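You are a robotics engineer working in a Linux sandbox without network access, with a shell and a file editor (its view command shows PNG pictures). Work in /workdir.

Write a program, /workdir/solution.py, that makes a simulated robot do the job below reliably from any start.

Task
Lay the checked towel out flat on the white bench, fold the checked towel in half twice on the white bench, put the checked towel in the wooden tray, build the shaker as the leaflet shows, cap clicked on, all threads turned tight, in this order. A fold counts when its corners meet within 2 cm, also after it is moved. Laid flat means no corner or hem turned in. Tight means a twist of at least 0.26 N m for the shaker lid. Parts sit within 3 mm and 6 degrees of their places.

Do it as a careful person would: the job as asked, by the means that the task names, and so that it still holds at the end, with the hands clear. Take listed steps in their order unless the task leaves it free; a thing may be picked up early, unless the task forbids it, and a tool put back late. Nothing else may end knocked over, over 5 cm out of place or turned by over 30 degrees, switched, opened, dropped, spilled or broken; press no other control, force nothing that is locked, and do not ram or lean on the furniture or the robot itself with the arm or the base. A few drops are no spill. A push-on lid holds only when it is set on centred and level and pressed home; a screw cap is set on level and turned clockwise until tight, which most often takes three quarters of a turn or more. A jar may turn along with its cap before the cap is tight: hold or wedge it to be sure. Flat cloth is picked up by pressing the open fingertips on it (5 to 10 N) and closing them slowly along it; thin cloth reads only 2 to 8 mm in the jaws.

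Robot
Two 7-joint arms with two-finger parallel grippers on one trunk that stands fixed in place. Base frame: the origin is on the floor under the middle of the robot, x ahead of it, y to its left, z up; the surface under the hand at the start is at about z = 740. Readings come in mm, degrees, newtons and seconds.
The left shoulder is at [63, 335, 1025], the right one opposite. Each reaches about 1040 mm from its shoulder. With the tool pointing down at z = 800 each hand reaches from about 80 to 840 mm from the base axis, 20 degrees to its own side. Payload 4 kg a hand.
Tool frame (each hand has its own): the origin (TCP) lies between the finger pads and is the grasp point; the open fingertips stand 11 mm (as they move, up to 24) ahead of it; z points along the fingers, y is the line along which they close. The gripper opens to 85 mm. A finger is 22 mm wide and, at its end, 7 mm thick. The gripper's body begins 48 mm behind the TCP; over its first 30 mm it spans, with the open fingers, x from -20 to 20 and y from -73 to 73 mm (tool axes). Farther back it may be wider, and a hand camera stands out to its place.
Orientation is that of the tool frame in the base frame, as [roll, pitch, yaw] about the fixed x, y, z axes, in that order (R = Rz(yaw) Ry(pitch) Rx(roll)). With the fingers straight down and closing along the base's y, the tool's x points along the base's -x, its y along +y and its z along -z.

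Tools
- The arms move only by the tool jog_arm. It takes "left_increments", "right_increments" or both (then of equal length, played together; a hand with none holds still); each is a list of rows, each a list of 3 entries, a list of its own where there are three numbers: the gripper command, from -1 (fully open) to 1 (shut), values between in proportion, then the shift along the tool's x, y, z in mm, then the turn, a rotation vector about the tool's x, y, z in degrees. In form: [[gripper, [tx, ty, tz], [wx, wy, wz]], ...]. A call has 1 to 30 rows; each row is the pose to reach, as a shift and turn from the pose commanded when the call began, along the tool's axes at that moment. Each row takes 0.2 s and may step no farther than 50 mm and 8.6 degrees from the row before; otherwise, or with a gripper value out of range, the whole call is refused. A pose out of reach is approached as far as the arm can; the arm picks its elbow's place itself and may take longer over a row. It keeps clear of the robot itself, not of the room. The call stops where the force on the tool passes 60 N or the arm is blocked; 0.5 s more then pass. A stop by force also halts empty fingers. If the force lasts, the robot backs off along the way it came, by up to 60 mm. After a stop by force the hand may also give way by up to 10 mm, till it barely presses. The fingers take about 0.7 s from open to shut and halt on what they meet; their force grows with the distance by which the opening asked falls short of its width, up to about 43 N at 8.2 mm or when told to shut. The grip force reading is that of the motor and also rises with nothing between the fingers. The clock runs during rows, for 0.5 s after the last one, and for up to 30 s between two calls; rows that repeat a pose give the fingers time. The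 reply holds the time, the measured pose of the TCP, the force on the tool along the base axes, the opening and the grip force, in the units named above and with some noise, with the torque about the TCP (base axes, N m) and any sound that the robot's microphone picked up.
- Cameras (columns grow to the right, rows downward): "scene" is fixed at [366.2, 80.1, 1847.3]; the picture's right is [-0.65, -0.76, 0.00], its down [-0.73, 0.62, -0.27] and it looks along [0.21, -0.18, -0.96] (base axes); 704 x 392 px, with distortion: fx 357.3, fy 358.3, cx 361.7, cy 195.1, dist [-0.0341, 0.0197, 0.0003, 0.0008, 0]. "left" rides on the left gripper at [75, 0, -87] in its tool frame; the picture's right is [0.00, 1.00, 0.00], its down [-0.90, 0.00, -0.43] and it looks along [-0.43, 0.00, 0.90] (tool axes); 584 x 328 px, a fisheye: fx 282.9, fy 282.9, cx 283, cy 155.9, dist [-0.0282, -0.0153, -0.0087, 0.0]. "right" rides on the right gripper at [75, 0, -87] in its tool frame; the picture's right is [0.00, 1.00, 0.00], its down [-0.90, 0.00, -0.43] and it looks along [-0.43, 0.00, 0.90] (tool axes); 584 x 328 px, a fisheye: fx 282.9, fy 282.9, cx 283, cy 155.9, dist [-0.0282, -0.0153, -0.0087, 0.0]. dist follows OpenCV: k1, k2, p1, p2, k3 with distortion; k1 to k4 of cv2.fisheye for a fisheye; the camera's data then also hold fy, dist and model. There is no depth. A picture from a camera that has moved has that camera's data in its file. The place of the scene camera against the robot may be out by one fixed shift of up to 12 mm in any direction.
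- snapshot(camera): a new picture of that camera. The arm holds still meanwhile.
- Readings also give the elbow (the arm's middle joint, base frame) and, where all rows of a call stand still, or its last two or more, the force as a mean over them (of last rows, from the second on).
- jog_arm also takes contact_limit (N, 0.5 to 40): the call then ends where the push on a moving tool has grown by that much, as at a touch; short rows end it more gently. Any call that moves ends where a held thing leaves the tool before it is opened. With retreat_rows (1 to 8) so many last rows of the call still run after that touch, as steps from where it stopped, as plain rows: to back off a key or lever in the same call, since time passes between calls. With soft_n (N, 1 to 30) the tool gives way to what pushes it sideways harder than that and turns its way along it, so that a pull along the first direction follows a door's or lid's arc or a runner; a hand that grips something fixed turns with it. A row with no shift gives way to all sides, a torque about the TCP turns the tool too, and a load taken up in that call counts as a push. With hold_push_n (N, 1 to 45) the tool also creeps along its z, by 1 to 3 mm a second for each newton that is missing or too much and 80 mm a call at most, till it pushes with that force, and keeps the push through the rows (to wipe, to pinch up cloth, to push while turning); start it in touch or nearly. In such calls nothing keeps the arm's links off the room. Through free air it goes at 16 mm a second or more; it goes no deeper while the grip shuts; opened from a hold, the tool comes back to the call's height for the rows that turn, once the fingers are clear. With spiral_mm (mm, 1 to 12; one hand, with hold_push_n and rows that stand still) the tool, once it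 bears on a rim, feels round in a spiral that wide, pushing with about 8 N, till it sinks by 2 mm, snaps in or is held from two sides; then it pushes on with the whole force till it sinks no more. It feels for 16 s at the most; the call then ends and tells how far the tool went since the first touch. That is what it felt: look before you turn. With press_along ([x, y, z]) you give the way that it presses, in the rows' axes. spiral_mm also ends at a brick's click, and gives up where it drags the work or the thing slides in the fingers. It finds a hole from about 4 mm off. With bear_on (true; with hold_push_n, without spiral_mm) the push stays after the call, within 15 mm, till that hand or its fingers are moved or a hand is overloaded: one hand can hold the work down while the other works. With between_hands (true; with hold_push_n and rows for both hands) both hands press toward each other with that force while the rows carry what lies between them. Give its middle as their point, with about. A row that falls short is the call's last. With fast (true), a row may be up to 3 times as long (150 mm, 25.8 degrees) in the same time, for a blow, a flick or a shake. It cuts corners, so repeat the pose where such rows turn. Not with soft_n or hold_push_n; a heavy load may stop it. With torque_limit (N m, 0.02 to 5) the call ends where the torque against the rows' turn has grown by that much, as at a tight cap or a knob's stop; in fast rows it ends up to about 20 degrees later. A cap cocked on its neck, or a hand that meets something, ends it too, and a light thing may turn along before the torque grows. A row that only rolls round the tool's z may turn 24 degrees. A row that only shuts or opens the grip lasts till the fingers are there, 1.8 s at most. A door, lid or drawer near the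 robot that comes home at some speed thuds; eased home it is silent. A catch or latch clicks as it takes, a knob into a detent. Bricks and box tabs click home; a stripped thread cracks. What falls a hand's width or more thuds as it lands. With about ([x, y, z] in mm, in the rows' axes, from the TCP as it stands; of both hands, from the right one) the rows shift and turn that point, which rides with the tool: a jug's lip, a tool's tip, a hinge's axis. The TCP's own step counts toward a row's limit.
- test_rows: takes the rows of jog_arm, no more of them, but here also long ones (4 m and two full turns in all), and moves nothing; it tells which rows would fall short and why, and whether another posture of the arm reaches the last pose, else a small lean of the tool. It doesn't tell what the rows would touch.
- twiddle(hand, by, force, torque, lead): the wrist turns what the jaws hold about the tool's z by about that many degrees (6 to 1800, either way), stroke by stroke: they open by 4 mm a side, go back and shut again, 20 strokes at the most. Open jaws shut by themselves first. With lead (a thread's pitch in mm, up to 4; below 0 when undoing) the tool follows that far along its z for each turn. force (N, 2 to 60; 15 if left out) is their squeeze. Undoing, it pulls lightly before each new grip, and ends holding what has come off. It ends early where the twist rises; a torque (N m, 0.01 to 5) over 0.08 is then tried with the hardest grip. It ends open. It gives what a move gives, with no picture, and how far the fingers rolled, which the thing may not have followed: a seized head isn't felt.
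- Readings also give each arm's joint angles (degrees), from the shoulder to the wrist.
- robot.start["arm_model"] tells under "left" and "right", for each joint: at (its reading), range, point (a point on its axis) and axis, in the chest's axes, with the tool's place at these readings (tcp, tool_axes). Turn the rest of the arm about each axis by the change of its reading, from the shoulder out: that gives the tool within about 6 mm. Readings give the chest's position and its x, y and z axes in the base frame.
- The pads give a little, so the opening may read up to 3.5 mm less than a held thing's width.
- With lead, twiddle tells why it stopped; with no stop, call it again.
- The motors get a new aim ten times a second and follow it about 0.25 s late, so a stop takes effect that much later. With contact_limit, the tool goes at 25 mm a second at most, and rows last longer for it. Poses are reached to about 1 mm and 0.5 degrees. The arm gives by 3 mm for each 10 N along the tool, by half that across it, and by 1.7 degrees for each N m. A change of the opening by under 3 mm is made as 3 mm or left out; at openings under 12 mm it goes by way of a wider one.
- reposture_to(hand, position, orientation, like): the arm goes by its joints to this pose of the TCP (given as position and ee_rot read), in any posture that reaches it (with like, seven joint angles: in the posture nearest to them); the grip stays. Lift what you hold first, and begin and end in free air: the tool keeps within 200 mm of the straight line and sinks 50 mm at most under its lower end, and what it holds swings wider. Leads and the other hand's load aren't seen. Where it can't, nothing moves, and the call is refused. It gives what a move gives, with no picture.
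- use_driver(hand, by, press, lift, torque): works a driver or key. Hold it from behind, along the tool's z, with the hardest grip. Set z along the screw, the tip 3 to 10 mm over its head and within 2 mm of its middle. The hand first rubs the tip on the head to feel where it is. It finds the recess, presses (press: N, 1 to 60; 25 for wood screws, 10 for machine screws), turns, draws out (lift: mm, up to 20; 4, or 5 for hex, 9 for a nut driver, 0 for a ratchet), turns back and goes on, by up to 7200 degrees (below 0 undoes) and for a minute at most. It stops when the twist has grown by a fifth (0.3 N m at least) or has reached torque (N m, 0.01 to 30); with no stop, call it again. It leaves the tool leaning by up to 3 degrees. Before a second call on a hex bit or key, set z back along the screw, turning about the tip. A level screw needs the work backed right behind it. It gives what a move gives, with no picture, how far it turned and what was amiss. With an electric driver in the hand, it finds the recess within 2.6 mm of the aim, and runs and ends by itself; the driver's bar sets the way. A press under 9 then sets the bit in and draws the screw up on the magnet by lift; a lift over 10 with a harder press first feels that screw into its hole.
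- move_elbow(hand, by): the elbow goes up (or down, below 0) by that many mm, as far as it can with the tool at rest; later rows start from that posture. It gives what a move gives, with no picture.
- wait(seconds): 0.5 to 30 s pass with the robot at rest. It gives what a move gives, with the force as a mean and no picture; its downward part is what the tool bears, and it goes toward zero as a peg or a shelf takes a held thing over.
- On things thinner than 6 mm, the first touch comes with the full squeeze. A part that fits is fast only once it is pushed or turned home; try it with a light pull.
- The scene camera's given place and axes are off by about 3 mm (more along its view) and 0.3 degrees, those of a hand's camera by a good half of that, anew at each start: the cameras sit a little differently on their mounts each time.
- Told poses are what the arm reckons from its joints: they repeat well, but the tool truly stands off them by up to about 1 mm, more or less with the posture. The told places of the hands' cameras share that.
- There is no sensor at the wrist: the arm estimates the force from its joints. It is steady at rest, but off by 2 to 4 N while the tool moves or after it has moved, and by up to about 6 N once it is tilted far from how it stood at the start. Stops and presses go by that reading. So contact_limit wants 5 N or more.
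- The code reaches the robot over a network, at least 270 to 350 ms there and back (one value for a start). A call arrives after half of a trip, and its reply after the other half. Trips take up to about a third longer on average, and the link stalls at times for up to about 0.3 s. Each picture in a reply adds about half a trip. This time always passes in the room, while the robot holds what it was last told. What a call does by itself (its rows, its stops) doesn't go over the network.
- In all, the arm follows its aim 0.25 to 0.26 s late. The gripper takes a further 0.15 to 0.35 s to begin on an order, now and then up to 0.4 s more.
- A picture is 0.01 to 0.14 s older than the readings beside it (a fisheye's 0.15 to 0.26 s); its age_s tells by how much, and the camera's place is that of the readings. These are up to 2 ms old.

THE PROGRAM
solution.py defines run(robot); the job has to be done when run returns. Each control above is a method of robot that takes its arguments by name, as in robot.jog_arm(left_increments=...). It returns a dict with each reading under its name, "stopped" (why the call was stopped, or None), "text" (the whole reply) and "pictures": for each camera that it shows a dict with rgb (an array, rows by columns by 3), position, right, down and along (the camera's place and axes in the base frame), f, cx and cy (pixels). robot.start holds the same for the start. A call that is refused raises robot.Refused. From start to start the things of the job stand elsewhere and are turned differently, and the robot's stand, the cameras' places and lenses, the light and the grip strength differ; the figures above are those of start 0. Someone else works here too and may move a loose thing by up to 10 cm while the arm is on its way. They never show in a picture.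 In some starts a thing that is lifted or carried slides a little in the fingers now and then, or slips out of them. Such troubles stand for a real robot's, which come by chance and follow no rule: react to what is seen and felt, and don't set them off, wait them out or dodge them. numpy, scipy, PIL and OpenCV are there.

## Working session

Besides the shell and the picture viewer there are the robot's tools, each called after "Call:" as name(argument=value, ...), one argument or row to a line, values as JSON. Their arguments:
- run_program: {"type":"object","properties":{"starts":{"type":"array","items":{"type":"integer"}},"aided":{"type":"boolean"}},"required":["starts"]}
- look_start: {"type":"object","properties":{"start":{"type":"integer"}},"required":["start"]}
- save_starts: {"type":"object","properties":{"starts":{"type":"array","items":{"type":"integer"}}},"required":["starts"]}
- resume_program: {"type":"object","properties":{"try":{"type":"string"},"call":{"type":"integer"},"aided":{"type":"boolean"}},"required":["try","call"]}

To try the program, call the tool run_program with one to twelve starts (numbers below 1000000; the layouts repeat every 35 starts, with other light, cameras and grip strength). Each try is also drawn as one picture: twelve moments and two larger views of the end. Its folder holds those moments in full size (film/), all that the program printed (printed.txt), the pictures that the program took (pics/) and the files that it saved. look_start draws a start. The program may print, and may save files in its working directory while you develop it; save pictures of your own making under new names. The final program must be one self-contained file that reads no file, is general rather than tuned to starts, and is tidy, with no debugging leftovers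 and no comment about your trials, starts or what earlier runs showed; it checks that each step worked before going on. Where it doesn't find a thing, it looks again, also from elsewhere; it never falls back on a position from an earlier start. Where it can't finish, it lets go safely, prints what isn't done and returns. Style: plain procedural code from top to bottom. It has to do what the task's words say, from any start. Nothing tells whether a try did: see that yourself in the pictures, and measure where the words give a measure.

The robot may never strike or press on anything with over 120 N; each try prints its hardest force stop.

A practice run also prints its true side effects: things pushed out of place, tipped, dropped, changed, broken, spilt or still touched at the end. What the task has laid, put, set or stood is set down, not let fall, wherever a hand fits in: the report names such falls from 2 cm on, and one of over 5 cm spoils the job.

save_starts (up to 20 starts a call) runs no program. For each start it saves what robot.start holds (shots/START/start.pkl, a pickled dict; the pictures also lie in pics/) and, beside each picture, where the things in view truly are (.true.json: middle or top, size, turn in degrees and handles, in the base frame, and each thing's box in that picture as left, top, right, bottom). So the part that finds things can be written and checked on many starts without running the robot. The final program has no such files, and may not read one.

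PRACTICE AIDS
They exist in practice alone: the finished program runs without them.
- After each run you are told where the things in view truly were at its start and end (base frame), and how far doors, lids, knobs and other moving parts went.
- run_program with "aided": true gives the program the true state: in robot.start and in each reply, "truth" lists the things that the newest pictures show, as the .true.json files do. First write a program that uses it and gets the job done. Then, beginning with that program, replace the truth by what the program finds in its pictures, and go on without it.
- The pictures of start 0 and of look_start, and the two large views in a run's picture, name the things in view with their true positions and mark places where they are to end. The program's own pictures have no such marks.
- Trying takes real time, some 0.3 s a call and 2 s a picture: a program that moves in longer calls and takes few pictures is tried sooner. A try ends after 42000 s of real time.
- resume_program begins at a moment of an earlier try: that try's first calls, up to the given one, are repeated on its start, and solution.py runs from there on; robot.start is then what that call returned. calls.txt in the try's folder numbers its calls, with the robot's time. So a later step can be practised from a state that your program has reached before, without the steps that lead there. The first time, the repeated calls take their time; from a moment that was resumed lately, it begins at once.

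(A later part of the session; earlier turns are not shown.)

View /tmp/m.png

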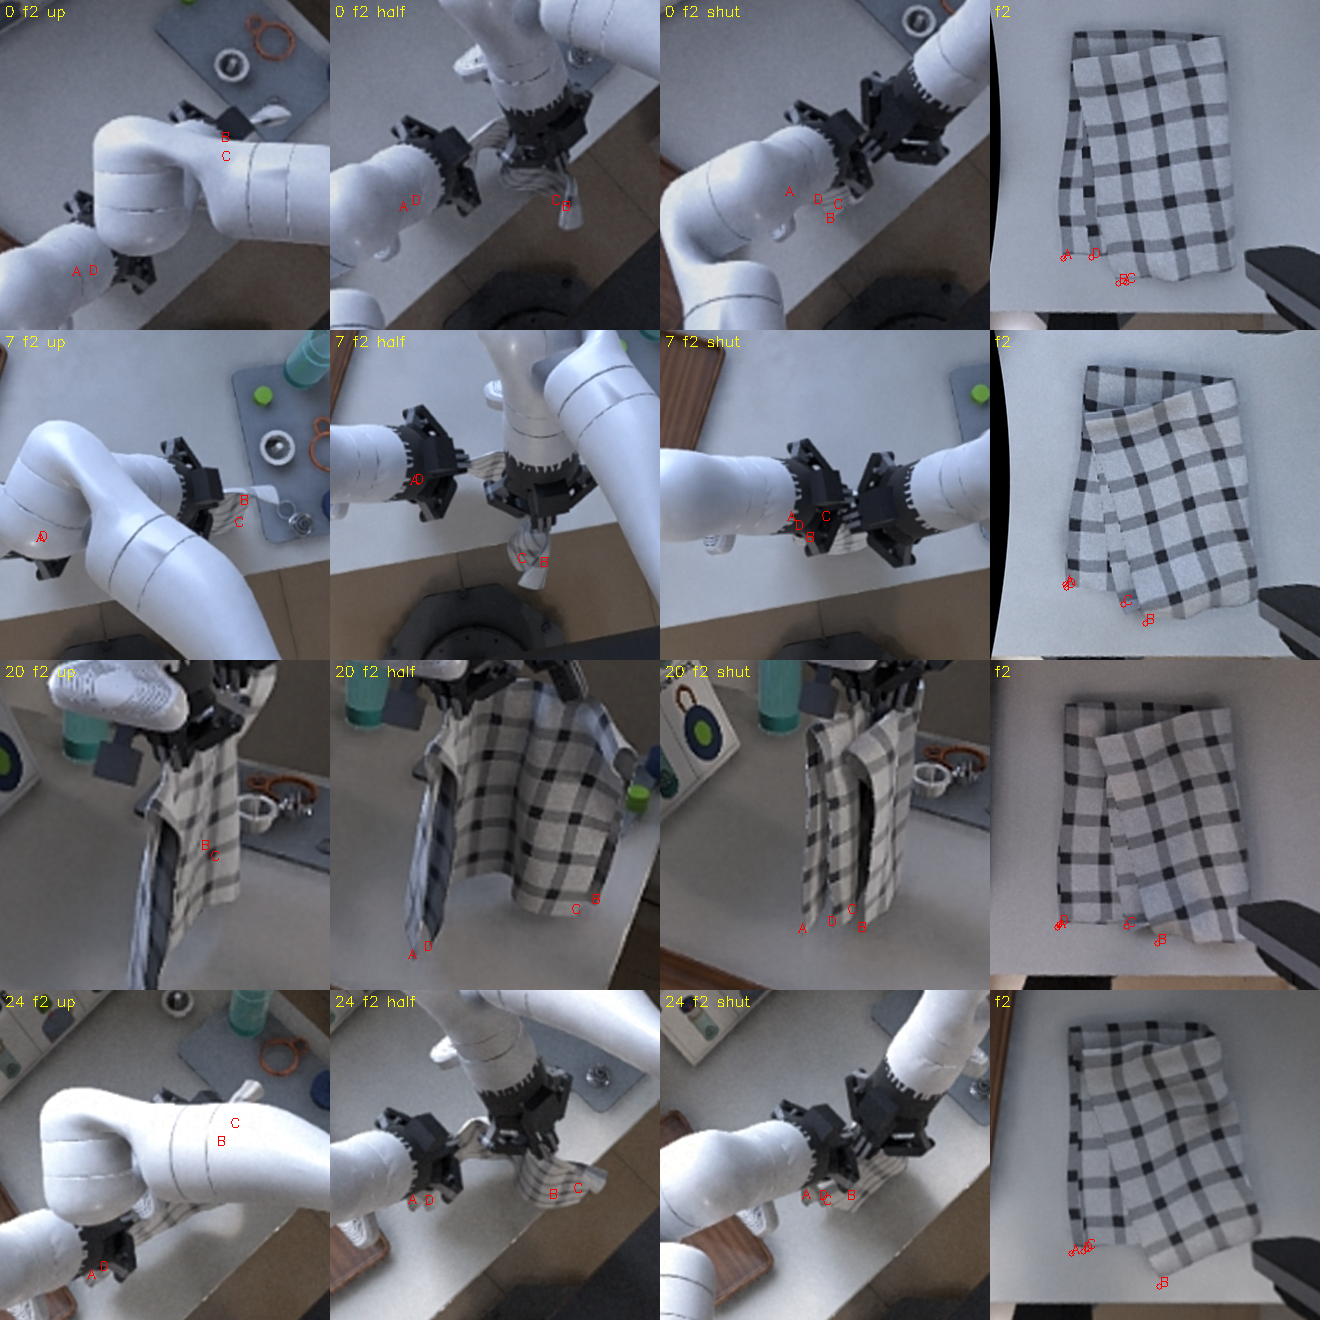

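```bash
cd /workdir
ls runs/016_start20/pics runs/017_start0/pics | tr '\n' ' '; grep -E "TW|NIP" runs/016_start20/log.txt runs/017_start0/log.txt | cut -c1-170; cat t11.py | head -60
```

```text
runs/016_start20/pics: 066_left.json 066_left.png 067_right.json 067_right.png 079_left.json 079_left.png 082_left.json 082_left.png 084_right.json 084_right.png 087_left.json 087_left.png 088_right.json 088_right.png 090_left.json 090_left.png 092_right.json 092_right.png 097_right.json 097_right.png 098_left.json 098_left.png 099_scene.json 099_scene.png 103_left.json 103_left.png 106_left.json 106_left.png 108_right.json 108_right.png 110_scene.json 110_scene.png 112_left.json 112_left.png 114_left.json 114_left.png  runs/017_start0/pics: 046_left.json 046_left.png 047_right.json 047_right.png 054_left.json 054_left.png 055_right.json 055_right.png 060_scene.json 060_scene.png 065_left.json 065_left.png 066_right.json 066_right.png 077_left.json 077_left.png 080_left.json 080_left.png 083_scene.json 083_scene.png runs/016_start20/log.txt:   TW resumed 2 [[213, 20, 729], [210, -295, 729], [210, -301, 733], [212, 11, 738]] 0.51 760.0
runs/016_start20/log.txt:   NIP 46 [('right', 1.5, 31.5)]
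runs/016_start20/log.txt:   TW side open 11 [[223, -12, 740], [227, -274, 741], [229, -276, 742], [233, 19, 741]] 0.44 777.0
runs/016_start20/log.txt:   NIP side 3.6
runs/016_start20/log.txt:   TW side shut 13 [[227, -13, 740], [221, -265, 741], [220, -262, 742], [238, 11, 741]] 0.44 778.0
runs/016_start20/log.txt:   TW f2 hang 15 [[229, -30, 1042], [202, -2, 808], [201, -38, 803], [237, -7, 1041]] 0.14 1068.0
runs/016_start20/log.txt:   TW f2 turn 17 [[227, -247, 879], [225, -88, 742], [200, -126, 734], [235, -223, 881]] 0.22 904.0
runs/016_start20/log.txt:   TW f2 down 20 [[225, -134, 748], [228, -71, 742], [201, -127, 735], [249, -126, 744]] 0.21 792.0
runs/016_start20/log.txt:   TW f2 left off 22 [[227, -120, 748], [228, -71, 742], [201, -127, 735], [253, -122, 744]] 0.21 791.0
runs/016_start20/log.txt:   TW f2 27 [[230, -118, 746], [228, -71, 742], [202, -127, 733], [249, -110, 744]] 0.22 794.0
runs/016_start20/log.txt:   TW side open 32 [[214, -114, 745], [229, -69, 719], [226, -127, 704], [223, -100, 749]] 0.2 796.0
runs/016_start20/log.txt:   NIP side 7.6
runs/016_start20/log.txt:   TW side shut 34 [[208, -125, 764], [229, -122, 738], [203, -137, 733], [212, -112, 777]] 0.17 799.0
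runs/016_start20/log.txt:   TW t up 36 [[303, -144, 1042], [332, -134, 1019], [296, -148, 1012], [307, -140, 1059]] 0.11 1078.0
runs/016_start20/log.txt:   TW t hang 38 [[564, 95, 1041], [592, 109, 1020], [558, 97, 1011], [569, 95, 1059]] 0.12 1078.0
runs/016_start20/log.txt:   TW t down 40 [[357, 218, 787], [386, 222, 761], [353, 215, 755], [364, 225, 802]] 0.16 820.0
runs/016_start20/log.txt:   TW stowed 42 [[355, 239, 773], [349, 263, 764], [343, 220, 747], [372, 261, 776]] 0.18 807.0
runs/017_start0/log.txt:   TW resumed 2 [[778, 50, 741], [773, -246, 741], [338, -271, 741], [336, 44, 741]] 1.0 755.0
runs/017_start0/log.txt:   NIP 44 [('left', 2.7, 7.4), ('right', 2.3, 42.7)]
runs/017_start0/log.txt:   TW f1 pinched 8 [[774, 49, 741], [757, -249, 741], [361, -272, 741], [361, 44, 741]] 0.91 760.0
runs/017_start0/log.txt:   TW f1 hang 12 [[326, 71, 691], [316, -235, 697], [316, -252, 690], [319, 61, 691]] 0.08 917.0
runs/017_start0/log.txt:   TW f1 17 [[314, 72, 728], [311, -234, 737], [308, -250, 740], [313, 64, 734]] 0.52 760.0
runs/017_start0/log.txt:   NIP 46 [('right', 1.7, 42.9)]
runs/017_start0/log.txt:   TW side open 26 [[325, 54, 740], [328, -220, 747], [331, -222, 748], [334, 74, 742]] 0.44 776.0
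runs/017_start0/log.txt:   NIP side 0.0
runs/017_start0/log.txt:   TW side shut 28 [[327, 49, 740], [328, -220, 747], [331, -222, 748], [335, 77, 741]] 0.44 776.0
runs/017_start0/log.txt:   TW LOST 30 [[533, 29, 749], [434, -53, 751], [461, -2, 742], [492, 77, 861]] 0.15 1029.0
def side_grip(edge,cy,phi=34,bite=26):
    x=edge-17
    r=tip_pose('left',np.array([x,cy-bite,738]),0,0,(-phi,0,0))[1]
    c=r[:,1]*np.sign(r[2,1])
    def at(y,z,g):
        return np.array([x,y,z])+c*g/2-r[:,2]*tip_reach(g)-np.array([c[0]*g/2,0,0]),r,g
    p=at(cy+14,712,70)
    go('left',p[0]+UP*80,r,70)
    play({'left':line(pos('left'),rot('left'),*p,n=4)+line(p[0],r,*at(cy-12,712,70),n=2)+[at(cy-12,712,70)]})
    tw('side open','left')
    play({'left':[at(cy-12-(bite-12)*s,712+27*s,70-57*s) for s in np.arange(1,7)/6]+[at(cy-bite,742,0)]*4})
    log('   NIP side',gap('left'))
    tw('side shut','left')


def via(*points):
    def curve(s,t0):
        P=np.array([t0,*points],float);d=np.r_[0,np.cumsum(np.linalg.norm(np.diff(P,axis=0),axis=1))]
        return np.array([np.interp(s*d[-1],d,P[:,k]) for k in range(3)])
    return curve


def fold2(o,v,T,edge):
    A,B,C,D=T
    cy=(A[1]+D[1])/2;hem=(A[0]+D[0])/2
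    M=np.array([hem+222-22,cy-36])
    go('left',[edge+20,cy+120,900],lean('left',np.array([edge+20,cy+120,900]),0,(-30,0,0)),70)
    go('right',np.r_[M+[0,-40],850],down(0),46)
    nip('right',M,0,(46,52,58))
    side_grip(edge,cy)
    xl=tip('left')[0];xr=tip('right')[0]-3
    yb=o[1]-305+70
    bases={'left':(-22,0,0),'right':(0,8,0)}
    sweep({'left':via([xl,yb+75,900],[xl,yb+45,1052]),'right':via([xr,yb+60,875],[xr,yb+45,1022])},16,bases=bases)
    tw('f2 hang','right')
    sweep({'left':via([xl,yb-20,1015],[xl,yb-170,882]),'right':via([xr,yb-20,985],[xr,yb-170,852])},14,bases=bases)
    T=tw('f2 turn','left')
    snap('right')
    b=(T[1]+T[2])[:2]/2
    dx=b[0]-hem
    arc=lambda x,R:[[x+dx*a/90,b[1]-156+R*math.sin(math.radians(a)),752+(R-8)*math.cos(math.radians(a))] for a in(15,30,45,60,75,90)]
    sweep({'left':via(*arc(xl,130)),'right':via(*arc(xr,104))},14,bases={'left':(-34,0,0)})
    tw('f2 down','left')
    p,r=pos('left'),rot('left')
    play({'left':[(p,r,22)]*3+line(p,r,p+[0,40,12],r,22,n=4)+line(p+[0,40,12],r,p+[0,60,90],r,22,n=3)})
    tw('f2 left off','right')
    h='right';play({h:[(pos(h),rot(h),0)]*2})
    f=float(np.clip(5+force(h)[2],4,14))
    play({h:[(pos(h),rot(h),0)]*3+[(pos(h)+np.array([0,22*g/45,0]),rot(h),g) for g in (13,13,19,25,31,37,43,43)]},hold_push_n=f)
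    let_go([h],43,140)
    snap('right')
    return tw('f2','left')[:,:2]


def stow(o,v,T,edge):
    t=tru('linen tray',S['robot'].snapshot(camera='scene')) or tru('linen tray',S['robot'].start);S['n']+=1
    m=T.mean(0)
    move('right',np.r_[o+[-100,-440],1020])
    d=heading(t['yaw']+90);e=np.cross(UP,d);tc=np.r_[t['top'][:2],0]
    side_grip(edge,m[1],bite=30)
```

View /workdir/runs/017_start0/film.png

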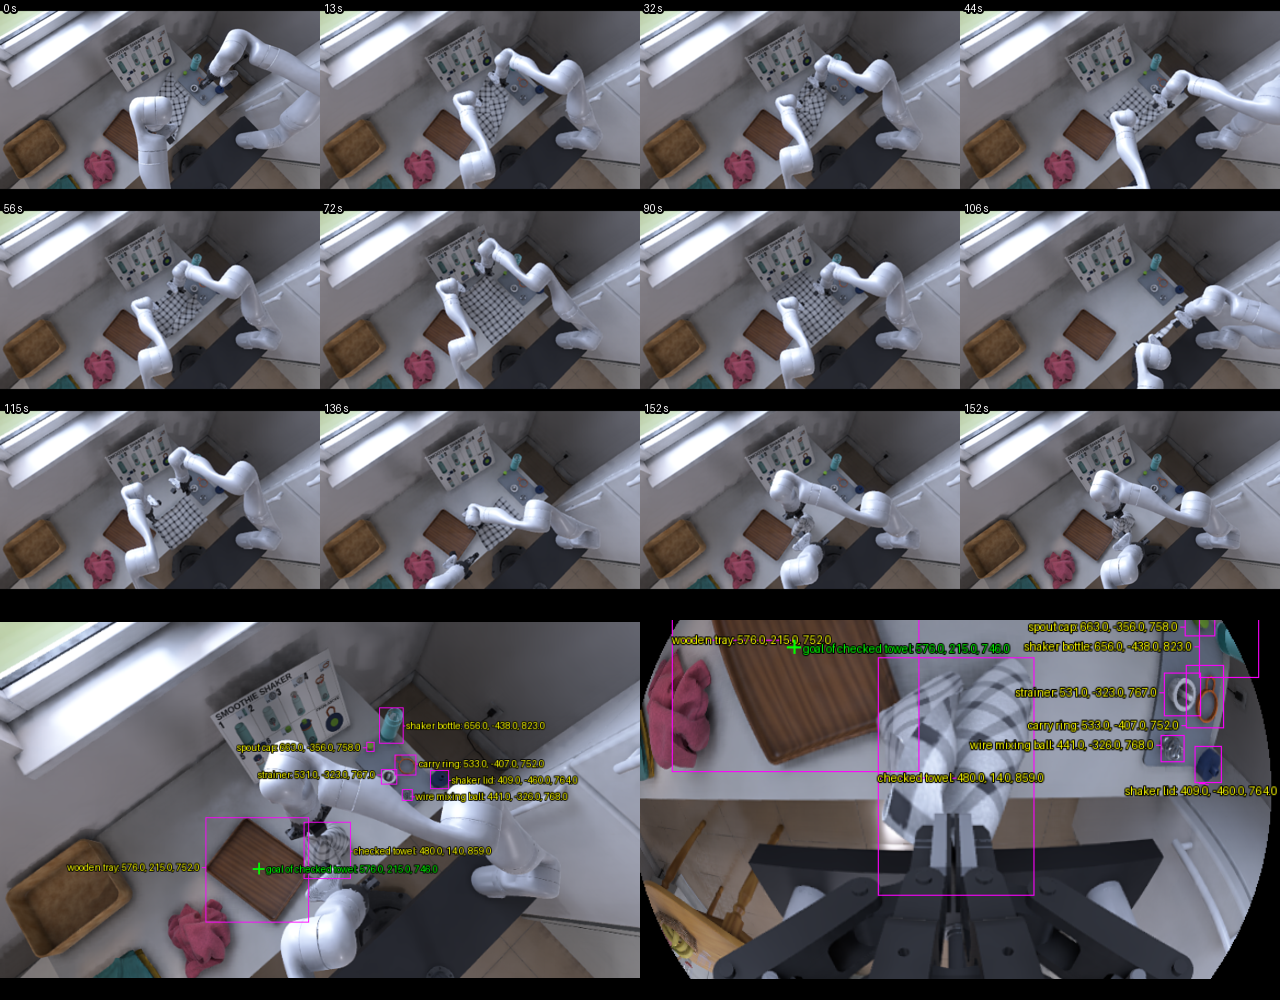

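```bash
cd /workdir; ls; wc -l base.py see.py c3.py t16.py t7.py which.py; cat base.py which.py
```

```text
base.py
c2.py
c3.py
cloth.py
lg.sh
lib0.py
mkwhich.py
mont.py
ov.py
pics
pv.py
runs
see.py
shots
sm.py
solution.py
start0
t1.py
t10.py
t11.py
t12.py
t13.py
t14.py
t15.py
t16.py
t2.py
t3.py
t4.py
t5.py
t6.py
t7.py
t8.py
t9.py
tc.py
vt.py
which.py
  164 base.py
  125 see.py
  186 c3.py
  111 t16.py
  159 t7.py
   22 which.py
  767 total
import math
import time
import numpy as np
import cv2
from scipy.spatial.transform import Rotation as Rot
from scipy.optimize import least_squares

S = {}
LOG = open("log.txt", "w")
T0 = time.time()


def log(*a):
    print(*a, file=LOG, flush=True)


def rotz(deg):
    return Rot.from_euler("z", deg, degrees=True).as_matrix()


def rotv(v):
    return Rot.from_rotvec(np.asarray(v, float), degrees=True).as_matrix()


def down(yaw):
    return rotz(yaw) @ np.diag([1.0, -1.0, -1.0])


def note(reply, hands=("left", "right")):
    S["last"] = reply
    S["n"] = S.get("n", 0) + 1
    for h in hands:
        log(S["n"], "t", reply["t"], "w%.0f" % (time.time() - T0), h[0], reply[h + "_position"], reply[h + "_ee_rot"], "F", reply[h + "_force"], "M", reply[h + "_moment"], "gap", reply[h + "_finger_gap"], reply[h + "_finger_force"], "q", [round(v) for v in reply[h + "_joint angles"]], "el", [round(v) for v in reply[h + "_elbow"]], reply["stopped"] or "")
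    for line in reply["text"].split("\n"):
        if not line.startswith(("t:", "left_", "right_", "chest", "left joints allow", "right joints allow", "hardest", "stops so far", "stopped")):
            log("    >>", line)
    return reply


def pos(hand):
    return np.array(S["last"][hand + "_position"], float)


def rot(hand):
    return Rot.from_euler("xyz", S["last"][hand + "_ee_rot"], degrees=True).as_matrix()


def gap(hand):
    return S["last"][hand + "_finger_gap"]


def force(hand):
    return np.array(S["last"][hand + "_force"], float)


def joints(hand):
    return np.array(S["last"][hand + "_joint angles"], float)


def grip_for(mm):
    return float(np.clip(1 - 2 * mm / 85.0, -1, 1))


def forward(hand, q):
    m = S["model"][hand]
    r, t = np.eye(3), np.array(S["chest"], float)
    points = []
    for a, p, at, qi in zip(m["axis"], m["point"], m["at"], q):
        p = np.array(p)
        points.append(r @ p + t)
        ri = rotv(np.array(a) / np.linalg.norm(a) * (qi - at))
        t = t + r @ (p - ri @ p)
        r = r @ ri
    return r @ np.array(m["tcp"]) + t, r @ np.array(m["tool_axes"]).T, points


def posture(hand, p, r, q0=None):
    lim = np.array(S["model"][hand]["range"])
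    best = None
    sh = np.array(S["model"][hand]["point"][1])
    az = math.degrees(math.atan2(p[1] - sh[1], p[0] - sh[0]))
    sign = S["model"][hand]["axis"][0][2]
    for q7 in ((0, 110, -110) if q0 is None else (None,)):
        start = np.array([az * sign, 25, 0, 85, 0, 70, q7], float) if q0 is None else np.clip(q0, lim[:, 0] + 4, lim[:, 1] - 4)

        def res(q):
            pp, rr, _ = forward(hand, q)
            return np.r_[pp - p, 5 * Rot.from_matrix(rr @ r.T).as_rotvec(degrees=True), 0.05 * q[2]]
        f = least_squares(res, start, bounds=(lim[:, 0] + 3, lim[:, 1] - 3), max_nfev=40)
        if best is None or f.cost < best.cost - 0.1:
            best = f
        if best.cost < 0.05:
            break
    return best.x, best.cost


def by_joints(hand, q, p=None, r=None):
    if p is None:
        p, r, _ = forward(hand, q)
    return note(S["robot"].reposture_to(hand=hand, position=[float(v) for v in p], orientation=[float(v) for v in Rot.from_matrix(r).as_euler("xyz", degrees=True)], like=[float(v) for v in q]), [hand])


def repose(hand, p, r):
    p = np.array(p, float)
    q, cost = posture(hand, p, r)
    q0 = joints(hand)
    log("repose", hand, np.round(q), round(cost, 2))
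    return by_joints(hand, q, p, r)


def tip_reach(g):
    return math.sqrt(57 ** 2 - (g / 2 - 5.5) ** 2) - 33


def rows_for(hand, path):
    p0, r0 = pos(hand), rot(hand)
    return [[grip_for(g), [float(v) for v in r0.T @ (p - p0)], [float(v) for v in Rot.from_matrix(r0.T @ r).as_rotvec(degrees=True)]] for p, r, g in path]


def play(paths, **kw):
    n = len(next(iter(paths.values())))
    for i in range(0, n, 30):
        note(S["robot"].jog_arm(**{h + "_increments": rows_for(h, pa[i:i + 30]) for h, pa in paths.items()}, **kw), list(paths))
        for h, pa in paths.items():
            S[h] = pa[i:i + 30][-1][2]
        if S["last"]["stopped"]:
            break
    return S["last"]


def line(p0, r0, p, r, g, step=45, n=None):
    w = Rot.from_matrix(r @ r0.T).as_rotvec(degrees=True)
    n = max(n or 1, math.ceil(np.linalg.norm(p - p0) / step), math.ceil(np.linalg.norm(w) / 7.5))
    return [(p0 + (p - p0) * k / n, rotv(w * k / n) @ r0, g) for k in range(1, n + 1)]


def move(hand, p=None, r=None, g=None, step=45, **kw):
    p0, r0 = pos(hand), rot(hand)
    return play({hand: line(p0, r0, p0 if p is None else np.array(p, float), r0 if r is None else r, S[hand] if g is None else g, step)}, **kw)


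def snap(cam):
    S["n"] = S.get("n", 0) + 1
    log(S["n"], "snap", cam)
    return S["robot"].snapshot(camera=cam)["pictures"][cam]


def init(robot):
    S.update(n=0, robot=robot, last=robot.start, model=MODEL0 if "arm_model" not in robot.start else robot.start["arm_model"], chest=robot.start["chest position"])
    for h in ("left", "right"):
        S[h] = gap(h) if gap(h) > 8 else 0


MODEL0 = {'left': {'at': [29.48, 23.98, -8.57, 58.93, 3.53, 97.29, 143.11], 'range': [[-175.0, 175.0], [-126.0, 126.0], [-175.0, 175.0], [2.0, 145.0], [-175.0, 175.0], [-117.0, 117.0], [-175.0, 175.0]], 'point': [[60.0, 330.0, -128.4], [62.6, 334.7, 0.0], [140.2, 298.1, 192.2], [210.8, 251.0, 384.8], [372.3, 121.9, 411.7], [456.3, 58.7, 425.2], [456.3, 58.6, 257.8]], 'axis': [[0.0, 0.0, -1.0], [0.4922, 0.8705, 0.0], [0.3538, -0.2, 0.9137], [0.6052, 0.7938, -0.0605], [0.7934, -0.5952, 0.1273], [0.6, 0.8, 0.0005], [0.0006, 0.0002, -1.0]], 'slides': [False, False, False, False, False, False, False], 'tcp': [456.3, 58.6, 115.7], 'tool_axes': [[-1.0, -0.0004, -0.0006], [-0.0004, 1.0, 0.0002], [0.0006, 0.0002, -1.0]]}, 'right': {'at': [-30.87, 19.78, -52.69, 83.7, 15.72, 84.19, 158.25], 'range': [[-175.0, 175.0], [-126.0, 126.0], [-175.0, 175.0], [2.0, 145.0], [-175.0, 175.0], [-117.0, 117.0], [-175.0, 175.0]], 'point': [[60.0, -330.0, -128.4], [57.2, -334.6, 0.0], [115.1, -376.6, 198.0], [174.1, -407.4, 397.6], [364.6, -324.8, 378.4], [462.4, -285.5, 367.7], [462.5, -285.4, 200.3]], 'axis': [[0.0, 0.0, 1.0], [0.513, 0.8584, 0.0], [-0.2905, 0.1736, -0.941], [-0.3315, 0.9043, 0.2692], [-0.9241, -0.3687, 0.1007], [-0.3706, 0.9288, -0.0003], [-0.0007, 0.0001, 1.0]], 'slides': [False, False, False, False, False, False, False], 'tcp': [462.6, -285.4, 58.2], 'tool_axes': [[-1.0, -0.0001, -0.0007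], [-0.0001, 1.0, -0.0001], [0.0007, -0.0001, -1.0]]}}


def run(robot):
    init(robot)
    try:
        main(robot)
    except Exception:
        import traceback
        log(traceback.format_exc())
        print("EXC", traceback.format_exc().split("\n")[-2][:80])
TAB={3: [458.6, 39.6, 439.6, -319.6, 286.5, -81.1, 1806.8, 365.5, -319.3, 1221.8, 383.4, 38.1, 1241.5], 83: [452.1, 84.0, 455.4, -297.4, 276.9, 184.7, 1847.9, 379.1, -298.2, 1189.0, 376.2, 85.9, 1196.6], 106: [452.9, 77.6, 396.0, -234.2, 401.2, -282.0, 1819.9, 321.4, -233.2, 1191.2, 379.0, 76.0, 1210.0], 23: [459.9, 0.7, 427.7, -458.0, 380.5, -225.5, 1843.3, 351.8, -458.7, 1227.4, 384.1, 1.9, 1228.3], 33: [374.1, 32.1, 455.4, -431.2, 213.6, 121.2, 2143.4, 380.6, -430.3, 1199.7, 299.7, 31.1, 1131.9], 8: [372.3, 54.1, 473.4, -378.0, 274.5, 5.9, 1838.5, 399.0, -378.7, 1167.7, 295.7, 53.9, 1224.8], 5: [455.3, 66.7, 416.2, -349.8, 248.1, -9.9, 1777.4, 340.4, -350.3, 1195.5, 379.5, 68.1, 1146.1], 17: [457.9, -32.6, 458.7, -464.8, 223.7, 702.2, 1211.0, 384.8, -464.9, 1206.0, 382.5, -34.4, 1240.3], 26: [459.3, 19.1, 448.1, -307.7, 381.7, -55.7, 1829.1, 373.5, -307.0, 1158.5, 384.3, 17.6, 1241.3], 27: [436.9, 143.4, 460.0, -289.3, 149.7, -3.6, 2157.5, 384.2, -290.8, 1149.1, 360.7, 145.1, 1204.2], 21: [456.7, 48.9, 469.9, -414.9, 211.0, 153.1, 2140.1, 395.6, -416.1, 1130.8, 379.9, 48.6, 1241.2], 71: [454.7, 69.6, 497.6, -381.9, 525.5, -814.3, 1468.2, 423.3, -382.0, 1166.8, 378.0, 68.5, 1138.6], 9: [542.5, -32.1, 411.7, -355.3, 339.1, -903.2, 1418.5, 336.3, -355.7, 1235.2, 466.5, -30.8, 1166.9], 48: [540.6, 58.3, 440.6, -319.0, 283.2, -32.7, 1882.2, 364.5, -318.4, 1207.6, 466.3, 59.0, 1170.5], 2: [454.6, 67.7, 392.2, -376.8, 400.7, 54.4, 1824.1, 317.6, -375.9, 1223.9, 380.7, 66.5, 1169.4], 11: [458.8, -29.2, 431.4, -455.2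, 193.7, -16.9, 1804.3, 355.4, -454.6, 1139.1, 385.5, -27.9, 1241.2], 25: [457.2, 54.5, 375.3, -266.1, 392.9, -8.4, 1838.5, 299.3, -266.0, 1212.6, 382.8, 55.7, 1241.1], 13: [449.1, 102.0, 402.3, -365.6, 257.3, 27.5, 1871.4, 326.6, -366.5, 1231.6, 372.7, 103.5, 1164.5], 6: [371.1, 60.4, 380.6, -258.3, 313.2, -68.9, 1855.9, 304.8, -259.1, 1203.2, 295.4, 62.3, 1238.7], 14: [448.7, 101.7, 384.8, -251.4, 112.4, 3.1, 2161.6, 310.6, -252.6, 1233.5, 372.2, 100.8, 1168.9], 19: [539.4, 65.8, 403.3, -422.3, 295.2, -149.4, 1825.4, 327.2, -422.2, 1182.4, 465.3, 67.6, 1166.4], 29: [434.0, 151.6, 474.8, -264.4, 130.1, -592.7, 1975.2, 400.6, -263.3, 1148.7, 359.9, 150.3, 1225.0], 223: [538.5, 73.3, 387.7, -247.7, 17.6, 97.9, 2151.6, 313.2, -248.3, 1198.9, 461.8, 72.0, 1151.2], 30: [452.0, 81.3, 440.1, -319.2, 55.9, 25.2, 2162.0, 364.1, -318.5, 1196.4, 378.8, 82.4, 1205.0], 72: [457.4, 45.9, 408.8, -358.3, 229.6, -491.0, 2117.8, 333.7, -357.4, 1200.6, 383.4, 45.9, 1237.4], 142: [541.1, 51.0, 454.0, -467.7, 265.8, -58.4, 1801.9, 379.3, -468.8, 1193.3, 464.0, 50.8, 1183.5], 24: [538.7, 71.8, 429.7, -333.5, 231.4, -6.6, 1827.2, 354.6, -332.0, 1221.3, 465.3, 70.4, 1173.4], 36: [449.3, 98.1, 460.0, -289.4, 315.0, 9.0, 1821.5, 384.6, -290.2, 1152.8, 372.8, 99.4, 1140.1], 118: [541.7, 38.2, 439.0, -320.0, 265.7, -74.7, 1877.9, 365.1, -319.5, 1139.5, 467.1, 36.5, 1187.1], 188: [448.4, 99.7, 457.6, -293.6, 286.2, 78.3, 1872.9, 381.9, -292.6, 1157.6, 374.4, 100.7, 1205.3], 7: [539.9, 61.0, 442.4, -316.3, 347.7, -41.8, 1821.9, 368.1, -315.6, 1207.0, 465.4, 59.5, 1171.8], 0: [456.6, 58.6, 462.7, -285.5, 366.2, 80.1, 1847.3, 386.7, -284.8, 1170.0, 382.4, 59.3, 1228.1], 141: [453.7, 73.3, 452.7, -299.7, 350.8, -16.2, 1834.1, 376.8, -299.6, 1158.3, 379.6, 74.7, 1141.8], 31: [459.7, 22.2, 440.3, -318.6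, 314.2, 556.4, 1552.8, 365.1, -317.5, 1163.8, 386.1, 20.8, 1241.0], 22: [369.5, 65.9, 482.6, -398.0, 323.6, -80.4, 1822.6, 406.5, -399.1, 1164.2, 293.6, 67.4, 1223.5], 20: [459.1, -22.4, 459.7, -378.3, 169.2, 650.5, 1416.7, 384.6, -377.5, 1174.2, 385.5, -23.1, 1241.1], 10: [580.1, 34.1, 421.6, -343.3, 222.6, -36.4, 1844.9, 347.2, -342.6, 1199.5, 505.7, 32.5, 1143.9], 18: [441.3, 132.3, 472.4, -331.3, 163.4, 168.3, 2168.0, 396.6, -330.9, 1172.9, 367.2, 133.1, 1201.7], 15: [541.8, 42.8, 454.8, -297.4, 252.1, -809.5, 1960.2, 378.6, -298.2, 1190.2, 466.2, 44.5, 1178.7], 32: [444.9, 116.5, 486.5, -312.5, 408.6, -35.3, 1854.2, 411.7, -314.0, 1152.3, 367.8, 116.7, 1151.6], 37: [460.3, -10.5, 475.7, -524.6, 326.7, -237.5, 1825.0, 400.7, -523.3, 1146.7, 386.9, -11.3, 1241.0], 12: [445.0, 115.5, 463.6, -283.4, 237.3, 9.6, 1801.9, 388.7, -284.6, 1176.2, 368.3, 115.8, 1162.9], 107: [538.3, 73.5, 415.8, -350.2, 383.3, 618.1, 1398.0, 341.4, -349.9, 1192.0, 463.1, 72.3, 1151.7], 16: [460.3, 0.5, 430.2, -456.0, 299.2, -91.5, 1840.2, 355.3, -457.0, 1203.4, 383.5, 0.3, 1240.8], 4: [455.9, 58.0, 463.6, -282.9, 199.4, 32.2, 1803.9, 389.6, -283.1, 1186.6, 380.7, 56.5, 1241.2], 1: [360.8, 107.8, 459.0, -291.3, 373.5, -20.6, 1840.6, 384.5, -290.7, 1189.9, 285.7, 106.3, 1235.7], 28: [458.7, 33.1, 433.2, -327.5, 257.4, 607.1, 1425.0, 357.5, -328.6, 1198.6, 382.7, 34.8, 1239.0], 34: [438.4, 138.8, 481.0, -252.3, 325.9, 41.8, 1820.7, 405.4, -253.4, 1147.4, 361.8, 140.2, 1133.4], 153: [540.7, 56.0, 447.0, -309.6, 276.4, 52.1, 1873.9, 370.9, -309.0, 1209.9, 466.4, 57.0, 1181.0]}
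def which(robot):
    st=robot.start
    v=np.array(st['left_position'][:2]+st['right_position'][:2]+list(st['pictures']['scene']['position'])+list(st['pictures']['right']['position'])+list(st['pictures']['left']['position']))
    return min(TAB,key=lambda s:np.linalg.norm(np.array(TAB[s])-v))
def tru(name,reply=None):
    for t in (reply or S['last']).get('truth',[]):
        if t['name']==name: return t
def tw(tag='',cam=None):
    r=S['last']
    if cam:
        S['n']+=1;r=S['shot']=S['robot'].snapshot(camera=cam)
    t=tru('checked towel',r)
    if t: log('   TW',tag,S['n'],[[int(a) for a in c] for c in t['own_corners']],t['lies_open'],t['top_z'])
    return np.array(t['own_corners']) if t else None
def unit(v):
    v=np.array(v,float);return v/np.linalg.norm(v)
def yaw_for(axis,near):
    y=math.degrees(math.atan2(axis[1],axis[0]))+90
    return (y-near+90)%180-90+near
def mirror(p,a,b):
    u=unit(b-a);d=p-a;return a+2*(d@u)*u-d
```

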